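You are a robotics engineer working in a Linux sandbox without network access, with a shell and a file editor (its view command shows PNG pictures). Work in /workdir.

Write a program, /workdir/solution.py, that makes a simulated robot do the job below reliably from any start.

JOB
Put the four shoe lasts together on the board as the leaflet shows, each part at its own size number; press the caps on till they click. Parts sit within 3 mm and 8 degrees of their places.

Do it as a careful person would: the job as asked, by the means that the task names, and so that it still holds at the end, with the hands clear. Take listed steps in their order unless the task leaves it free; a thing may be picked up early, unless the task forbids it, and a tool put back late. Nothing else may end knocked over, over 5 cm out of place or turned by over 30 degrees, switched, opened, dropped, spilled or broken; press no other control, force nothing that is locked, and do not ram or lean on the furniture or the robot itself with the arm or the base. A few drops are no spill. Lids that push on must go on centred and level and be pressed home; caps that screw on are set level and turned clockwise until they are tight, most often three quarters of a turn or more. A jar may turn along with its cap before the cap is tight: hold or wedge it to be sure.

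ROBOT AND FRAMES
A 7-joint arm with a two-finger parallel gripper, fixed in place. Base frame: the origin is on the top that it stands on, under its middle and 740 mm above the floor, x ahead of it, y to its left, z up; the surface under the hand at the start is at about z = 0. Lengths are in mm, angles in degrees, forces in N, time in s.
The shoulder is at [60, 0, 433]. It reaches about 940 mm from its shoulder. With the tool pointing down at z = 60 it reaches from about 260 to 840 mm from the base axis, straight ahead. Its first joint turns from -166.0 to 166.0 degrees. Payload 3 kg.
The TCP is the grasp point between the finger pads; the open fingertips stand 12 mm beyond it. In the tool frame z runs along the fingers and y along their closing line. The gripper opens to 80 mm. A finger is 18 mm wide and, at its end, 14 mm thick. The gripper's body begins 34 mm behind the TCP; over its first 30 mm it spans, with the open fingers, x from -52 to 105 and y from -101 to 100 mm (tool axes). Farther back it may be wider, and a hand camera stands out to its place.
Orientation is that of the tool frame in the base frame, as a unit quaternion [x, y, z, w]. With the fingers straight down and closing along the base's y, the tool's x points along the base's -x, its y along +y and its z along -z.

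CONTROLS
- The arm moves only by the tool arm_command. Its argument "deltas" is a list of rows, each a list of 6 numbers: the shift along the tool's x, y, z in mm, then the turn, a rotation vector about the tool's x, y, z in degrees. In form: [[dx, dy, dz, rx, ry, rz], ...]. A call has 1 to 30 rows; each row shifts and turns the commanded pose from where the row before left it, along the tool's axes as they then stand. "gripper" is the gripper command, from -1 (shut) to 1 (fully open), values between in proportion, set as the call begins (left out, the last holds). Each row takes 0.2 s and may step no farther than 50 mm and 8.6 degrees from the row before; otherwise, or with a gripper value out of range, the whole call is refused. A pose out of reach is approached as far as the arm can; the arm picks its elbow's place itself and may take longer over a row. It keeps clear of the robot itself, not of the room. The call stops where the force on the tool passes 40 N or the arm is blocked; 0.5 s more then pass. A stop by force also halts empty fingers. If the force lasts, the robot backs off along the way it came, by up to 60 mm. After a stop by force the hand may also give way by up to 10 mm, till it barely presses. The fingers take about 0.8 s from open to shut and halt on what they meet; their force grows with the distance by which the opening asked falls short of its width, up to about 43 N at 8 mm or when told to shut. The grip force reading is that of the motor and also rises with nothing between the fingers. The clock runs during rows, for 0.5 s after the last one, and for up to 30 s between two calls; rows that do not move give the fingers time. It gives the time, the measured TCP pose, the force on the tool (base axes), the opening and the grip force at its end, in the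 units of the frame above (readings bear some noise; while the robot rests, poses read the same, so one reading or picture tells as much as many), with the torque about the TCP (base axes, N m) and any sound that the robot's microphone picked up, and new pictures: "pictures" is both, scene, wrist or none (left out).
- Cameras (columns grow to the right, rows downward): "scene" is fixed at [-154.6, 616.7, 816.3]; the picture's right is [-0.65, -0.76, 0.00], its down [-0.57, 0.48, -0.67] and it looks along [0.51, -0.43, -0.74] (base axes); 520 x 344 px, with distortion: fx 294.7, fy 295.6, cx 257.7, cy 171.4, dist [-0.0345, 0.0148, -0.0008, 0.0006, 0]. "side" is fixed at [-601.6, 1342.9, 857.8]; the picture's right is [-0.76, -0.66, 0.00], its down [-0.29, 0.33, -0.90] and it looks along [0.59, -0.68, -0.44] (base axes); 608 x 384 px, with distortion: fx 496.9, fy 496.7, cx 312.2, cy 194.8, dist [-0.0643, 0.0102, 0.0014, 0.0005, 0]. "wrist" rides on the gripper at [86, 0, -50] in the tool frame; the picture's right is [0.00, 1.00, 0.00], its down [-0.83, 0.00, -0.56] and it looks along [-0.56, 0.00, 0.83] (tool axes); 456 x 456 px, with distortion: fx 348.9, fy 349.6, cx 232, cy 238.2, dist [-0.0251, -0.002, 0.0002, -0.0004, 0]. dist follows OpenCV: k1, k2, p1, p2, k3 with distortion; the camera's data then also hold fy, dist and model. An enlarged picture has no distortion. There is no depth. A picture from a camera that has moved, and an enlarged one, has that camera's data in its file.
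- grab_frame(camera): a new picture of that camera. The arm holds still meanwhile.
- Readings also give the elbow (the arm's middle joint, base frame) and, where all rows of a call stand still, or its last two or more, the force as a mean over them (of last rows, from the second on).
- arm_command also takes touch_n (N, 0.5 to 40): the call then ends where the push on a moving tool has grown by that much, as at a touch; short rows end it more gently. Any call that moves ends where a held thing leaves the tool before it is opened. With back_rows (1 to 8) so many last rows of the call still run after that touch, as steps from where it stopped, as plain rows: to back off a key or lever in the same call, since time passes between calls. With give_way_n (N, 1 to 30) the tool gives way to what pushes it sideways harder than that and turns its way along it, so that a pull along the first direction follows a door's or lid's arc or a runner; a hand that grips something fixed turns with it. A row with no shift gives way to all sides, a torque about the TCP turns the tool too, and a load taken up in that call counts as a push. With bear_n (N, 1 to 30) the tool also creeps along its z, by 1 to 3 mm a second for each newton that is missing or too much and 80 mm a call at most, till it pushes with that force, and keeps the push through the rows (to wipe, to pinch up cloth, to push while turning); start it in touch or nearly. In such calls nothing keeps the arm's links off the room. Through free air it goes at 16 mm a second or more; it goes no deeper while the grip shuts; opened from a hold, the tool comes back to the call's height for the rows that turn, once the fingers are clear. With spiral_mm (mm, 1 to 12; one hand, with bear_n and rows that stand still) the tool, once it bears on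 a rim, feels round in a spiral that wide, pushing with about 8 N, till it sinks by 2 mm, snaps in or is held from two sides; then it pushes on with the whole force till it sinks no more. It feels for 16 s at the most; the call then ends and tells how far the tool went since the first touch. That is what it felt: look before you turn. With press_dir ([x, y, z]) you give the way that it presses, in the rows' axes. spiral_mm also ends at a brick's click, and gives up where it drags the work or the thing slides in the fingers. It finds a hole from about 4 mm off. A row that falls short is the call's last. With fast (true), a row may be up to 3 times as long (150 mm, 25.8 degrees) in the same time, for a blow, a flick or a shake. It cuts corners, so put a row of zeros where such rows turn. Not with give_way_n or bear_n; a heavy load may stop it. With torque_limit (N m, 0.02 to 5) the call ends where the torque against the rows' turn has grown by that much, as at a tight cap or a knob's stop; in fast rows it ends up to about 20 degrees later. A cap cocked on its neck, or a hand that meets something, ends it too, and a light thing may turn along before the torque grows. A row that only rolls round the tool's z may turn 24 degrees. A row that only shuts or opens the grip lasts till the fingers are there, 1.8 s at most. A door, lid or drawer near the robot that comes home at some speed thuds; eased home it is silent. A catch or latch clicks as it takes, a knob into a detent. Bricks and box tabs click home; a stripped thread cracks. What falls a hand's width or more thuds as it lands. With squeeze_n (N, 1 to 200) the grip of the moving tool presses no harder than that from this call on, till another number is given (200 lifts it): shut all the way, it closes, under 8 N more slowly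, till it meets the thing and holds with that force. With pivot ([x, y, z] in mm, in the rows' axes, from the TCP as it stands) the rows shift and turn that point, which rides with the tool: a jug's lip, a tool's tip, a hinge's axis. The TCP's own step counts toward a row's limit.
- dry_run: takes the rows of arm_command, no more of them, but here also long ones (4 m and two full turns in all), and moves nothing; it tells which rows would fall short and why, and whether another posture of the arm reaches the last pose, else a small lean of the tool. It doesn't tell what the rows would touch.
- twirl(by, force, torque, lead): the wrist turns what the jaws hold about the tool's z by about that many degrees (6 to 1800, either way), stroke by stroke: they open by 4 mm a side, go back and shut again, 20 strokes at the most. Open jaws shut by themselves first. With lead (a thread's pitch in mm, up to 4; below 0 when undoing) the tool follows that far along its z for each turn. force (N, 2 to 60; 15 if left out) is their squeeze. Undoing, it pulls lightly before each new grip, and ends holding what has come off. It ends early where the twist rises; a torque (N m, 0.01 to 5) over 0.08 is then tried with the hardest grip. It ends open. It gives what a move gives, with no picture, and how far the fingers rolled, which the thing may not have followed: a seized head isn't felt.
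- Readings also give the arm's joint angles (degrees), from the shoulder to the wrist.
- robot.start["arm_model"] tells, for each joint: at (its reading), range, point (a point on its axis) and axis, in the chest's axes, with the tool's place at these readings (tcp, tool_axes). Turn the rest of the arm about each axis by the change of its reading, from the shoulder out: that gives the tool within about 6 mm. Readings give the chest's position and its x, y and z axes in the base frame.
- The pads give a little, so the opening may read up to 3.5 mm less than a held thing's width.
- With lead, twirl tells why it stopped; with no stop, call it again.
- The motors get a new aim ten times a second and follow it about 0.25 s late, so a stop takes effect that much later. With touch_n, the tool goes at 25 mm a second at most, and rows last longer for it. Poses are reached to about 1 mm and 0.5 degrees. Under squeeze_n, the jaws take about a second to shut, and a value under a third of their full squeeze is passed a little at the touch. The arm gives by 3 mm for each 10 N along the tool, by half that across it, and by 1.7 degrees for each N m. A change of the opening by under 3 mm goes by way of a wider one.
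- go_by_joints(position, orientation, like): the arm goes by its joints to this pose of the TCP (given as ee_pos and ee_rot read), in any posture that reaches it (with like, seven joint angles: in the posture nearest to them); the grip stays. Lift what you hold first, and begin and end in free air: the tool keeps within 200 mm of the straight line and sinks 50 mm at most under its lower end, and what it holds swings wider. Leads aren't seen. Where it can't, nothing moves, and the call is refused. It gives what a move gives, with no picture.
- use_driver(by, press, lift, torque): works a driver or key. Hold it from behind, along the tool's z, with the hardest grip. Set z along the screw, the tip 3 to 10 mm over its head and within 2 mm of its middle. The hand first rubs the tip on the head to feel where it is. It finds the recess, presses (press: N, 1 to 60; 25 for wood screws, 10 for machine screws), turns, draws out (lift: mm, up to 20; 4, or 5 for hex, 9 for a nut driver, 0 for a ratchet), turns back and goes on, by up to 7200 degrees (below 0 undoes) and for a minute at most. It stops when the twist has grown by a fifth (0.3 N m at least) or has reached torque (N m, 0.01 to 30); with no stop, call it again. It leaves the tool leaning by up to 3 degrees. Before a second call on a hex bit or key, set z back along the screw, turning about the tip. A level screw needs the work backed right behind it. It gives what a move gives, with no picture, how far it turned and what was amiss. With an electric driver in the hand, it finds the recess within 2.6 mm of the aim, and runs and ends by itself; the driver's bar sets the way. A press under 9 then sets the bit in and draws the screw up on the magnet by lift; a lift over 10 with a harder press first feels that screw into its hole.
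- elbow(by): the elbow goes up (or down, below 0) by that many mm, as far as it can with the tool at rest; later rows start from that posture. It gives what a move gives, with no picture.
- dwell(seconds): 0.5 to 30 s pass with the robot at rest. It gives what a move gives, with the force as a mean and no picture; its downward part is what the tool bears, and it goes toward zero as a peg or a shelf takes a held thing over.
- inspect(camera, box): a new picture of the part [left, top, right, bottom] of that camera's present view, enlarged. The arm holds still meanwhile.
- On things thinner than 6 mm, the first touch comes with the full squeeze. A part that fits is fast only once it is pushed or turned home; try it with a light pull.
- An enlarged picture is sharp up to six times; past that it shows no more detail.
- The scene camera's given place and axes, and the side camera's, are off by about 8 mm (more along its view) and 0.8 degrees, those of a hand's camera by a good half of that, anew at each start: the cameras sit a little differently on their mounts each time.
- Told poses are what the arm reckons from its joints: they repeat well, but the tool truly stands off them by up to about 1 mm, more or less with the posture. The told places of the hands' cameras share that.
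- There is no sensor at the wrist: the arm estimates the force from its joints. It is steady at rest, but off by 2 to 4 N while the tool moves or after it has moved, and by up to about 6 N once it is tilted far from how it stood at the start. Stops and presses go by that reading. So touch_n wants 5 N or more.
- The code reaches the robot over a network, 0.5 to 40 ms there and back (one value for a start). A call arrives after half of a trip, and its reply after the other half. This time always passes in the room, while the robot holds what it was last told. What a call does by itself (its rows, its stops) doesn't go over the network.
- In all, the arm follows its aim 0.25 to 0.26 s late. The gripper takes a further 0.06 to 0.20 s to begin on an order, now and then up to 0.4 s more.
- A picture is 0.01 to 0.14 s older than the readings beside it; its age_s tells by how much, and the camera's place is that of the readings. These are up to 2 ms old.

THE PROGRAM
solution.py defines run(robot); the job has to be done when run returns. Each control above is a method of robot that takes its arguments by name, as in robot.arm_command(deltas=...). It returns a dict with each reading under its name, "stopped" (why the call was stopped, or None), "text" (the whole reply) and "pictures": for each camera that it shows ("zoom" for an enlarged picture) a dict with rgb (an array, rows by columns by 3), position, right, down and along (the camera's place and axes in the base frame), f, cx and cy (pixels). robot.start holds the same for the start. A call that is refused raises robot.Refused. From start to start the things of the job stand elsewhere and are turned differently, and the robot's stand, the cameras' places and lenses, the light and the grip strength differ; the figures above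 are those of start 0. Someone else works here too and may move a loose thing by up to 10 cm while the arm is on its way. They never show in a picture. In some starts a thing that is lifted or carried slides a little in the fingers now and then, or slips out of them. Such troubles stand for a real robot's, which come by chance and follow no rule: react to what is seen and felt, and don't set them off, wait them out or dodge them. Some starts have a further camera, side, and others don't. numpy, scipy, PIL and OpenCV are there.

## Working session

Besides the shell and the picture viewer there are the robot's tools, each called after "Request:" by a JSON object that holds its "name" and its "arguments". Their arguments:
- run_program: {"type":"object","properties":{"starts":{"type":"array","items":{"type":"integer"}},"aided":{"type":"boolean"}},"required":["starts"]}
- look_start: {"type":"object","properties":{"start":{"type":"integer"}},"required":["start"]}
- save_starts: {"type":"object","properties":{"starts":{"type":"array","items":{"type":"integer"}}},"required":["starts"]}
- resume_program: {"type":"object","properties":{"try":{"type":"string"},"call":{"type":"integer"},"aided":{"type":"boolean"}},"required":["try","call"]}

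Start 0 reads:
time: 0.0
ee_pos: [299.5, -382.1, 302.7]
ee_rot: [-0.001, 1.0, 0.0, 0.0]
contact_force: [0.0, 0.0, 0.0]
wrist_torque: [0.0, 0.0, 0.0]
width: 79.9
gripper_force: 0.0
joint angles: [-57.9, -4.8, 0.0, 145.5, 0.0, 39.2, -58.0]
elbow: [89.9, -47.0, 755.0]
chest position: [-0.0, 0.1, 433.0]
chest axes: [[1.0, 0.0, 0.0], [0.0, 1.0, 0.0], [0.0, 0.0, 1.0]]
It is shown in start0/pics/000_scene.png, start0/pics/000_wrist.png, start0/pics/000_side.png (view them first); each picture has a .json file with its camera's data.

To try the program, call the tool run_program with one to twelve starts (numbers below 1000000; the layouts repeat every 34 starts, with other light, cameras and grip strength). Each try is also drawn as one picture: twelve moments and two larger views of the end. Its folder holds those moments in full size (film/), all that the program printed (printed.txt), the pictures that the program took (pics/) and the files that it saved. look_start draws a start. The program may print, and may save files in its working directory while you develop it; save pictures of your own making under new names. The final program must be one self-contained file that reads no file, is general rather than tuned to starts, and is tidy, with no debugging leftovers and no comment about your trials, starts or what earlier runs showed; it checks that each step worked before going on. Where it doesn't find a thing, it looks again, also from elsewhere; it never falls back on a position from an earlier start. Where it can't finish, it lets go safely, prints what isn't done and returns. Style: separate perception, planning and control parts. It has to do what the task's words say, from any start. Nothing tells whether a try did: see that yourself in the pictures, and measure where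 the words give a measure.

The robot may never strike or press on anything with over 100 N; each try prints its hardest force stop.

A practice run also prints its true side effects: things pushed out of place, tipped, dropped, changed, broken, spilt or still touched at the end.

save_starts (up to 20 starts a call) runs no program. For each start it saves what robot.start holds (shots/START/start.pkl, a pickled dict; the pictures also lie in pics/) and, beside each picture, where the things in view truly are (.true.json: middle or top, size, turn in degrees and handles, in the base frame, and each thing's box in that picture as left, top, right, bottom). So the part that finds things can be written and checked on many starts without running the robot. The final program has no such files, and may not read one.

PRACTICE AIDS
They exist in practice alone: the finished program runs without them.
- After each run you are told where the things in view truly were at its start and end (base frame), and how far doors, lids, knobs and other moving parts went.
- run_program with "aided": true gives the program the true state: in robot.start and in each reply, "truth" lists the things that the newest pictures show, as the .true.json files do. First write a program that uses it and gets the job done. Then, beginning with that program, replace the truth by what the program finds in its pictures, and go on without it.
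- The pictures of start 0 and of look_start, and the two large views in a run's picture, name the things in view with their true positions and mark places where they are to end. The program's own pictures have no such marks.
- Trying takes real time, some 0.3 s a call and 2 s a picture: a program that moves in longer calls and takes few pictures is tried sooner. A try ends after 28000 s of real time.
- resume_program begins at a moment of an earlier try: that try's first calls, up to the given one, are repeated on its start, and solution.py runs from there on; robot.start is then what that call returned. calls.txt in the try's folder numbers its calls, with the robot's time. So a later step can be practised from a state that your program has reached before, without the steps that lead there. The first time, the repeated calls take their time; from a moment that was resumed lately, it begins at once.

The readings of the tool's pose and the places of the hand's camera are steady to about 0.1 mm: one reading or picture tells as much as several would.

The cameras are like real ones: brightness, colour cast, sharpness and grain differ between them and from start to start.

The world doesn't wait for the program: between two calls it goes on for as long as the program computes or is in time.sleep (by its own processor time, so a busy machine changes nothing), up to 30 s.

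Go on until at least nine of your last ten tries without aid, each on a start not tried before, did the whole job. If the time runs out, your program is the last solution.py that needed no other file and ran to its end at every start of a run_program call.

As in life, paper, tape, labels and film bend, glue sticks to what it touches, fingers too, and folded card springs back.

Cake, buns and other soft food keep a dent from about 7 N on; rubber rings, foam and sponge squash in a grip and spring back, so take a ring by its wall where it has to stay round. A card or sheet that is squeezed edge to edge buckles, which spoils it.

```bash
cd /workdir; ls -laR . | head -50; cat start0/pics/*.json; nproc; free -g; python3 -V
```

```text
.:
total 16
drwxr-xr-x  4 agent agent 4096 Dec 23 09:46 .
drwxr-xr-x 22 root  root  4096 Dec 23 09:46 ..
drwxr-xr-x  2 agent agent 4096 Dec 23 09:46 pics
drwxr-xr-x  3 agent agent 4096 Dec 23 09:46 start0

./pics:
total 8
drwxr-xr-x 2 agent agent 4096 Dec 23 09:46 .
drwxr-xr-x 4 agent agent 4096 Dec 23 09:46 ..

./start0:
total 12
drwxr-xr-x 3 agent agent 4096 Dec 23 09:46 .
drwxr-xr-x 4 agent agent 4096 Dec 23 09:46 ..
drwxr-xr-x 2 agent agent 4096 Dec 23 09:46 pics

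./start0/pics:
total 824
drwxr-xr-x 2 agent agent   4096 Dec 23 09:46 .
drwxr-xr-x 3 agent agent   4096 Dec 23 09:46 ..
-rw-r--r-- 1 agent agent    276 Jan  1  1970 000_scene.json
-rw-r--r-- 1 agent agent 236524 Jan  1  1970 000_scene.png
-rw-r--r-- 1 agent agent    275 Jan  1  1970 000_side.json
-rw-r--r-- 1 agent agent 324946 Jan  1  1970 000_side.png
-rw-r--r-- 1 agent agent    270 Jan  1  1970 000_wrist.json
-rw-r--r-- 1 agent agent 256061 Jan  1  1970 000_wrist.png
{"position": [-154.6, 616.7, 816.3], "right": [-0.6458, -0.7635, 0.0], "down": [-0.5671, 0.4796, -0.6696], "along": [0.5113, -0.4324, -0.7427], "f": 294.7, "cx": 257.7, "cy": 171.4, "fy": 295.6, "dist": [-0.0345, 0.0148, -0.0008, 0.0006, 0], "model": "radial", "age_s": 0.034}{"position": [-601.6, 1342.9, 857.8], "right": [-0.7554, -0.6552, 0.0], "down": [-0.2897, 0.334, -0.8969], "along": [0.5877, -0.6776, -0.4422], "f": 496.9, "cx": 312.2, "cy": 194.8, "fy": 496.7, "dist": [-0.0643, 0.0102, 0.0014, 0.0005, 0], "model": "radial", "age_s": 0.032}{"position": [214.0, -382.6, 354.0], "right": [-0.0016, 1.0, -0.0], "down": [0.8261, 0.0014, 0.5635], "along": [0.5635, 0.0009, -0.8261], "f": 348.9, "cx": 232.0, "cy": 238.2, "fy": 349.6, "dist": [-0.0251, -0.002, 0.0002, -0.0004, 0], "model": "radial", "age_s": 0.018}2
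               total        used        free      shared  buff/cache   available
Mem:               3           0           3           0           0           3
Swap:              0           0           0
Python 3.13.15
```

View /workdir/start0/pics/000_scene.png

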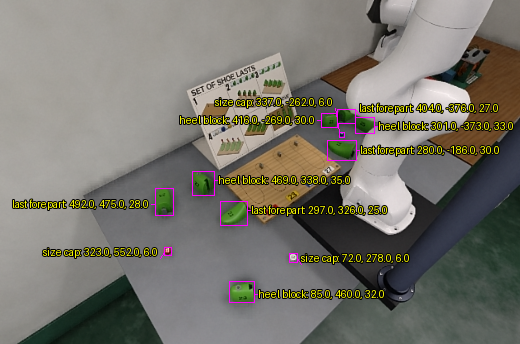

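View /workdir/start0/pics/000_wrist.png

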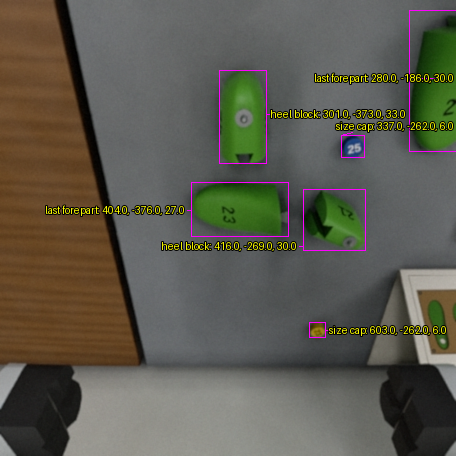

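View /workdir/start0/pics/000_side.png

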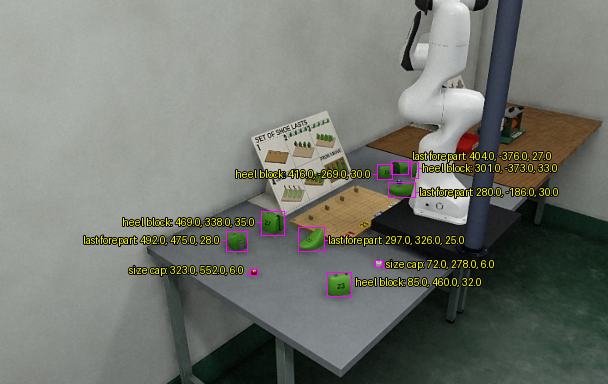

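Request:
{"name": "save_starts", "arguments": {"starts": [0,1,2,3,4,5,6,7,8,9,10,11,12,13,14,15,16,17,18,19]}}

```text
shots/0: start.pkl, pics/000_scene.true.json, pics/000_wrist.true.json, pics/000_side.true.json
shots/1: start.pkl, pics/000_scene.true.json, pics/000_wrist.true.json, pics/000_side.true.json
shots/2: start.pkl, pics/000_scene.true.json, pics/000_wrist.true.json, pics/000_side.true.json
shots/3: start.pkl, pics/000_scene.true.json, pics/000_wrist.true.json, pics/000_side.true.json
shots/4: start.pkl, pics/000_scene.true.json, pics/000_wrist.true.json, pics/000_side.true.json
shots/5: start.pkl, pics/000_scene.true.json, pics/000_wrist.true.json, pics/000_side.true.json
shots/6: start.pkl, pics/000_scene.true.json, pics/000_wrist.true.json, pics/000_side.true.json
shots/7: start.pkl, pics/000_scene.true.json, pics/000_wrist.true.json, pics/000_side.true.json
shots/8: start.pkl, pics/000_scene.true.json, pics/000_wrist.true.json, pics/000_side.true.json
shots/9: start.pkl, pics/000_scene.true.json, pics/000_wrist.true.json, pics/000_side.true.json
shots/10: start.pkl, pics/000_scene.true.json, pics/000_wrist.true.json, pics/000_side.true.json
shots/11: start.pkl, pics/000_scene.true.json, pics/000_wrist.true.json, pics/000_side.true.json
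shots/12: start.pkl, pics/000_scene.true.json, pics/000_wrist.true.json, pics/000_side.true.json
shots/13: start.pkl, pics/000_scene.true.json, pics/000_wrist.true.json, pics/000_side.true.json
shots/14: start.pkl, pics/000_scene.true.json, pics/000_wrist.true.json, pics/000_side.true.json
shots/15: start.pkl, pics/000_scene.true.json, pics/000_wrist.true.json, pics/000_side.true.json
shots/16: start.pkl, pics/000_scene.true.json, pics/000_wrist.true.json, pics/000_side.true.json
shots/17: start.pkl, pics/000_scene.true.json, pics/000_wrist.true.json, pics/000_side.true.json
shots/18: start.pkl, pics/000_scene.true.json, pics/000_wrist.true.json, pics/000_side.true.json
shots/19: start.pkl, pics/000_scene.true.json, pics/000_wrist.true.json, pics/000_side.true.json
```

```bash
cd /workdir; ls -R shots | head -40; cat shots/0/pics/*.true.json; python3 -c "
import pickle
d=pickle.load(open('shots/0/start.pkl','rb'))
for k,v in d.items():
    if k!='pictures': print(k,v)
"; pip list 2>/dev/null
```

```text
shots:
0
1
10
11
12
13
14
15
16
17
18
19
2
3
4
5
6
7
8
9

shots/0:
pics
start.pkl

shots/0/pics:
000_scene.json
000_scene.png
000_scene.true.json
000_side.json
000_side.png
000_side.true.json
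000_wrist.json
000_wrist.png
000_wrist.true.json

shots/1:
pics
start.pkl
{"time_s": 0.0, "things": [{"name": "heel block", "centre": [416.0, -269.0, 30.0], "size": [40.0, 56.0, 60.0], "yaw": -24.0, "tilt": 0, "foot_top_z": [0.0, 60.0], "box": [321, 113, 337, 127]}, {"name": "last forepart", "centre": [297.0, 326.0, 25.0], "size": [50.0, 93.0, 51.0], "yaw": 175.0, "tilt": 0, "foot_top_z": [0.0, 51.0], "box": [220, 201, 247, 225]}, {"name": "heel block", "centre": [85.0, 460.0, 32.0], "size": [42.0, 61.0, 63.0], "yaw": -32.0, "tilt": 0, "foot_top_z": [0.0, 63.0], "box": [229, 281, 254, 302]}, {"name": "last forepart", "centre": [404.0, -376.0, 27.0], "size": [53.0, 101.0, 54.0], "yaw": 5.0, "tilt": 0, "foot_top_z": [0.0, 54.0], "box": [337, 109, 355, 123]}, {"name": "heel block", "centre": [301.0, -373.0, 33.0], "size": [45.0, 66.0, 66.0], "yaw": 92.0, "tilt": 0, "foot_top_z": [0.0, 66.0], "box": [355, 117, 374, 133]}, {"name": "last forepart", "centre": [492.0, 475.0, 28.0], "size": [56.0, 109.0, 56.0], "yaw": 70.0, "tilt": 0, "foot_top_z": [0.0, 56.0], "box": [155, 188, 173, 215]}, {"name": "heel block", "centre": [469.0, 338.0, 35.0], "size": [47.0, 72.0, 69.0], "yaw": -80.0, "tilt": 0, "foot_top_z": [0.0, 69.0], "box": [192, 171, 214, 195]}, {"name": "last forepart", "centre": [280.0, -186.0, 30.0], "size": [59.0, 117.0, 59.0], "yaw": 102.0, "tilt": 0, "foot_top_z": [0.0, 59.0], "box": [327, 140, 356, 160]}, {"name": "size cap", "centre": [323.0, 552.0, 6.0], "size": [20.0, 20.0, 11.0], "yaw": -30.0, "tilt": 0, "foot_top_z": [0.0, 11.0], "box": [164, 247, 171, 255]}, {"name": "size cap", "centre": [603.0, -262.0, 6.0], "size": [20.0, 20.0, 11.0], "yaw": 25.0, "tilt": 0, "foot_top_z": [0.0, 11.0]}, {"name": "size cap", "centre": [337.0, -262.0, 6.0], "size": [20.0, 20.0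, 11.0], "yaw": 104.0, "tilt": 0, "foot_top_z": [0.0, 11.0], "box": [339, 132, 344, 137]}, {"name": "size cap", "centre": [72.0, 278.0, 6.0], "size": [20.0, 20.0, 11.0], "yaw": 44.0, "tilt": 0, "foot_top_z": [0.0, 11.0], "box": [289, 253, 297, 262]}]}{"time_s": 0.0, "things": [{"name": "heel block", "centre": [416.0, -269.0, 30.0], "size": [40.0, 56.0, 60.0], "yaw": -24.0, "tilt": 0, "foot_top_z": [0.0, 60.0], "box": [377, 164, 392, 179]}, {"name": "last forepart", "centre": [297.0, 326.0, 25.0], "size": [50.0, 93.0, 51.0], "yaw": 175.0, "tilt": 0, "foot_top_z": [0.0, 51.0], "box": [298, 227, 324, 251]}, {"name": "heel block", "centre": [85.0, 460.0, 32.0], "size": [42.0, 61.0, 63.0], "yaw": -32.0, "tilt": 0, "foot_top_z": [0.0, 63.0], "box": [327, 272, 351, 296]}, {"name": "last forepart", "centre": [404.0, -376.0, 27.0], "size": [53.0, 101.0, 54.0], "yaw": 5.0, "tilt": 0, "foot_top_z": [0.0, 54.0], "box": [391, 161, 408, 174]}, {"name": "heel block", "centre": [301.0, -373.0, 33.0], "size": [45.0, 66.0, 66.0], "yaw": 92.0, "tilt": 0, "foot_top_z": [0.0, 66.0], "box": [411, 162, 418, 178]}, {"name": "last forepart", "centre": [492.0, 475.0, 28.0], "size": [56.0, 109.0, 56.0], "yaw": 70.0, "tilt": 0, "foot_top_z": [0.0, 56.0], "box": [226, 231, 247, 251]}, {"name": "heel block", "centre": [469.0, 338.0, 35.0], "size": [47.0, 72.0, 69.0], "yaw": -80.0, "tilt": 0, "foot_top_z": [0.0, 69.0], "box": [261, 211, 284, 235]}, {"name": "last forepart", "centre": [280.0, -186.0, 30.0], "size": [59.0, 117.0, 59.0], "yaw": 102.0, "tilt": 0, "foot_top_z": [0.0, 59.0], "box": [388, 182, 415, 197]}, {"name": "size cap", "centre": [323.0, 552.0, 6.0], "size": [20.0, 20.0, 11.0], "yaw": -30.0, "tilt": 0, "foot_top_z": [0.0, 11.0], "box": [250, 269, 257, 275]}, {"name": "size cap", "centre":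 [603.0, -262.0, 6.0], "size": [20.0, 20.0, 11.0], "yaw": 25.0, "tilt": 0, "foot_top_z": [0.0, 11.0]}, {"name": "size cap", "centre": [337.0, -262.0, 6.0], "size": [20.0, 20.0, 11.0], "yaw": 104.0, "tilt": 0, "foot_top_z": [0.0, 11.0]}, {"name": "size cap", "centre": [72.0, 278.0, 6.0], "size": [20.0, 20.0, 11.0], "yaw": 44.0, "tilt": 0, "foot_top_z": [0.0, 11.0], "box": [375, 260, 382, 267]}]}{"time_s": 0.0, "things": [{"name": "heel block", "centre": [416.0, -269.0, 30.0], "size": [40.0, 56.0, 60.0], "yaw": -24.0, "tilt": 0, "foot_top_z": [0.0, 60.0], "box": [303, 189, 365, 250]}, {"name": "last forepart", "centre": [297.0, 326.0, 25.0], "size": [50.0, 93.0, 51.0], "yaw": 175.0, "tilt": 0, "foot_top_z": [0.0, 51.0]}, {"name": "heel block", "centre": [85.0, 460.0, 32.0], "size": [42.0, 61.0, 63.0], "yaw": -32.0, "tilt": 0, "foot_top_z": [0.0, 63.0]}, {"name": "last forepart", "centre": [404.0, -376.0, 27.0], "size": [53.0, 101.0, 54.0], "yaw": 5.0, "tilt": 0, "foot_top_z": [0.0, 54.0], "box": [191, 182, 288, 236]}, {"name": "heel block", "centre": [301.0, -373.0, 33.0], "size": [45.0, 66.0, 66.0], "yaw": 92.0, "tilt": 0, "foot_top_z": [0.0, 66.0], "box": [219, 70, 266, 163]}, {"name": "last forepart", "centre": [492.0, 475.0, 28.0], "size": [56.0, 109.0, 56.0], "yaw": 70.0, "tilt": 0, "foot_top_z": [0.0, 56.0]}, {"name": "heel block", "centre": [469.0, 338.0, 35.0], "size": [47.0, 72.0, 69.0], "yaw": -80.0, "tilt": 0, "foot_top_z": [0.0, 69.0]}, {"name": "last forepart", "centre": [280.0, -186.0, 30.0], "size": [59.0, 117.0, 59.0], "yaw": 102.0, "tilt": 0, "foot_top_z": [0.0, 59.0], "box": [409, 10, 473, 151]}, {"name": "size cap", "centre": [323.0, 552.0, 6.0], "size": [20.0, 20.0, 11.0], "yaw": -30.0, "tilt": 0, "foot_top_z": [0.0, 11.0]}, {"name": "size cap", "centre":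 [603.0, -262.0, 6.0], "size": [20.0, 20.0, 11.0], "yaw": 25.0, "tilt": 0, "foot_top_z": [0.0, 11.0], "box": [309, 322, 325, 337]}, {"name": "size cap", "centre": [337.0, -262.0, 6.0], "size": [20.0, 20.0, 11.0], "yaw": 104.0, "tilt": 0, "foot_top_z": [0.0, 11.0], "box": [341, 135, 364, 157]}, {"name": "size cap", "centre": [72.0, 278.0, 6.0], "size": [20.0, 20.0, 11.0], "yaw": 44.0, "tilt": 0, "foot_top_z": [0.0, 11.0]}]}stopped None
text time: 0.0
ee_pos: [299.5, -382.1, 302.7]
ee_rot: [-0.001, 1.0, 0.0, 0.0]
contact_force: [0.0, 0.0, 0.0]
wrist_torque: [0.0, 0.0, 0.0]
width: 79.9
gripper_force: 0.0
joint angles: [-57.9, -4.8, 0.0, 145.5, 0.0, 39.2, -58.0]
elbow: [89.9, -47.0, 755.0]
chest position: [-0.0, 0.1, 433.0]
chest axes: [[1.0, 0.0, 0.0], [0.0, 1.0, 0.0], [0.0, 0.0, 1.0]]
time 0.0
ee_pos [299.5, -382.1, 302.7]
ee_rot [-0.001, 1.0, 0.0, 0.0]
contact_force [0.0, 0.0, 0.0]
wrist_torque [0.0, 0.0, 0.0]
width 79.9
gripper_force 0.0
joint angles [-57.9, -4.8, 0.0, 145.5, 0.0, 39.2, -58.0]
elbow [89.9, -47.0, 755.0]
chest position [-0.0, 0.1, 433.0]
chest axes [[1.0, 0.0, 0.0], [0.0, 1.0, 0.0], [0.0, 0.0, 1.0]]
arm_model {'at': [-57.9, -4.75, -0.02, 145.5, 0.0, 39.22, -58.04], 'range': [[-164.0, 164.0], [-99.0, 99.0], [-164.0, 164.0], [6.0, 174.0], [-164.0, 164.0], [-33.0, 179.0], [-209.0, 119.0]], 'point': [[60.0, 0.0, 0.0], [60.0, 0.0, 0.0], [46.1, 22.2, 314.9], [89.7, -47.5, 321.8], [252.7, -307.5, 76.6], [252.7, -307.5, 76.6], [299.5, -382.1, -30.3]], 'axis': [[0.0, 0.0, 1.0], [0.8471, 0.5314, 0.0], [-0.044, 0.0702, 0.9966], [0.8473, 0.5311, 0.0], [0.3361, -0.5362, -0.7743], [0.8474, 0.531, 0.0001], [0.0004, -0.0005, -1.0]], 'slides': [False, False, False, False, False, False, False], 'tcp': [299.5, -382.2, -130.3], 'tool_axes': [[-1.0, -0.0019, -0.0004], [-0.0019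, 1.0, -0.0005], [0.0004, -0.0005, -1.0]]}
```

Request:
{"name": "save_starts", "arguments": {"starts": [20,21,22,23,24,25,26,27,28,29,30,31,32,33,34,35]}}

```text
shots/20: start.pkl, pics/000_scene.true.json, pics/000_wrist.true.json, pics/000_side.true.json
shots/21: start.pkl, pics/000_scene.true.json, pics/000_wrist.true.json, pics/000_side.true.json
shots/22: start.pkl, pics/000_scene.true.json, pics/000_wrist.true.json, pics/000_side.true.json
shots/23: start.pkl, pics/000_scene.true.json, pics/000_wrist.true.json, pics/000_side.true.json
shots/24: start.pkl, pics/000_scene.true.json, pics/000_wrist.true.json, pics/000_side.true.json
shots/25: start.pkl, pics/000_scene.true.json, pics/000_wrist.true.json, pics/000_side.true.json
shots/26: start.pkl, pics/000_scene.true.json, pics/000_wrist.true.json, pics/000_side.true.json
shots/27: start.pkl, pics/000_scene.true.json, pics/000_wrist.true.json, pics/000_side.true.json
shots/28: start.pkl, pics/000_scene.true.json, pics/000_wrist.true.json, pics/000_side.true.json
shots/29: start.pkl, pics/000_scene.true.json, pics/000_wrist.true.json, pics/000_side.true.json
shots/30: start.pkl, pics/000_scene.true.json, pics/000_wrist.true.json, pics/000_side.true.json
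shots/31: start.pkl, pics/000_scene.true.json, pics/000_wrist.true.json, pics/000_side.true.json
shots/32: start.pkl, pics/000_scene.true.json, pics/000_wrist.true.json, pics/000_side.true.json
shots/33: start.pkl, pics/000_scene.true.json, pics/000_wrist.true.json, pics/000_side.true.json
shots/34: start.pkl, pics/000_scene.true.json, pics/000_wrist.true.json, pics/000_side.true.json
shots/35: start.pkl, pics/000_scene.true.json, pics/000_wrist.true.json, pics/000_side.true.json
```

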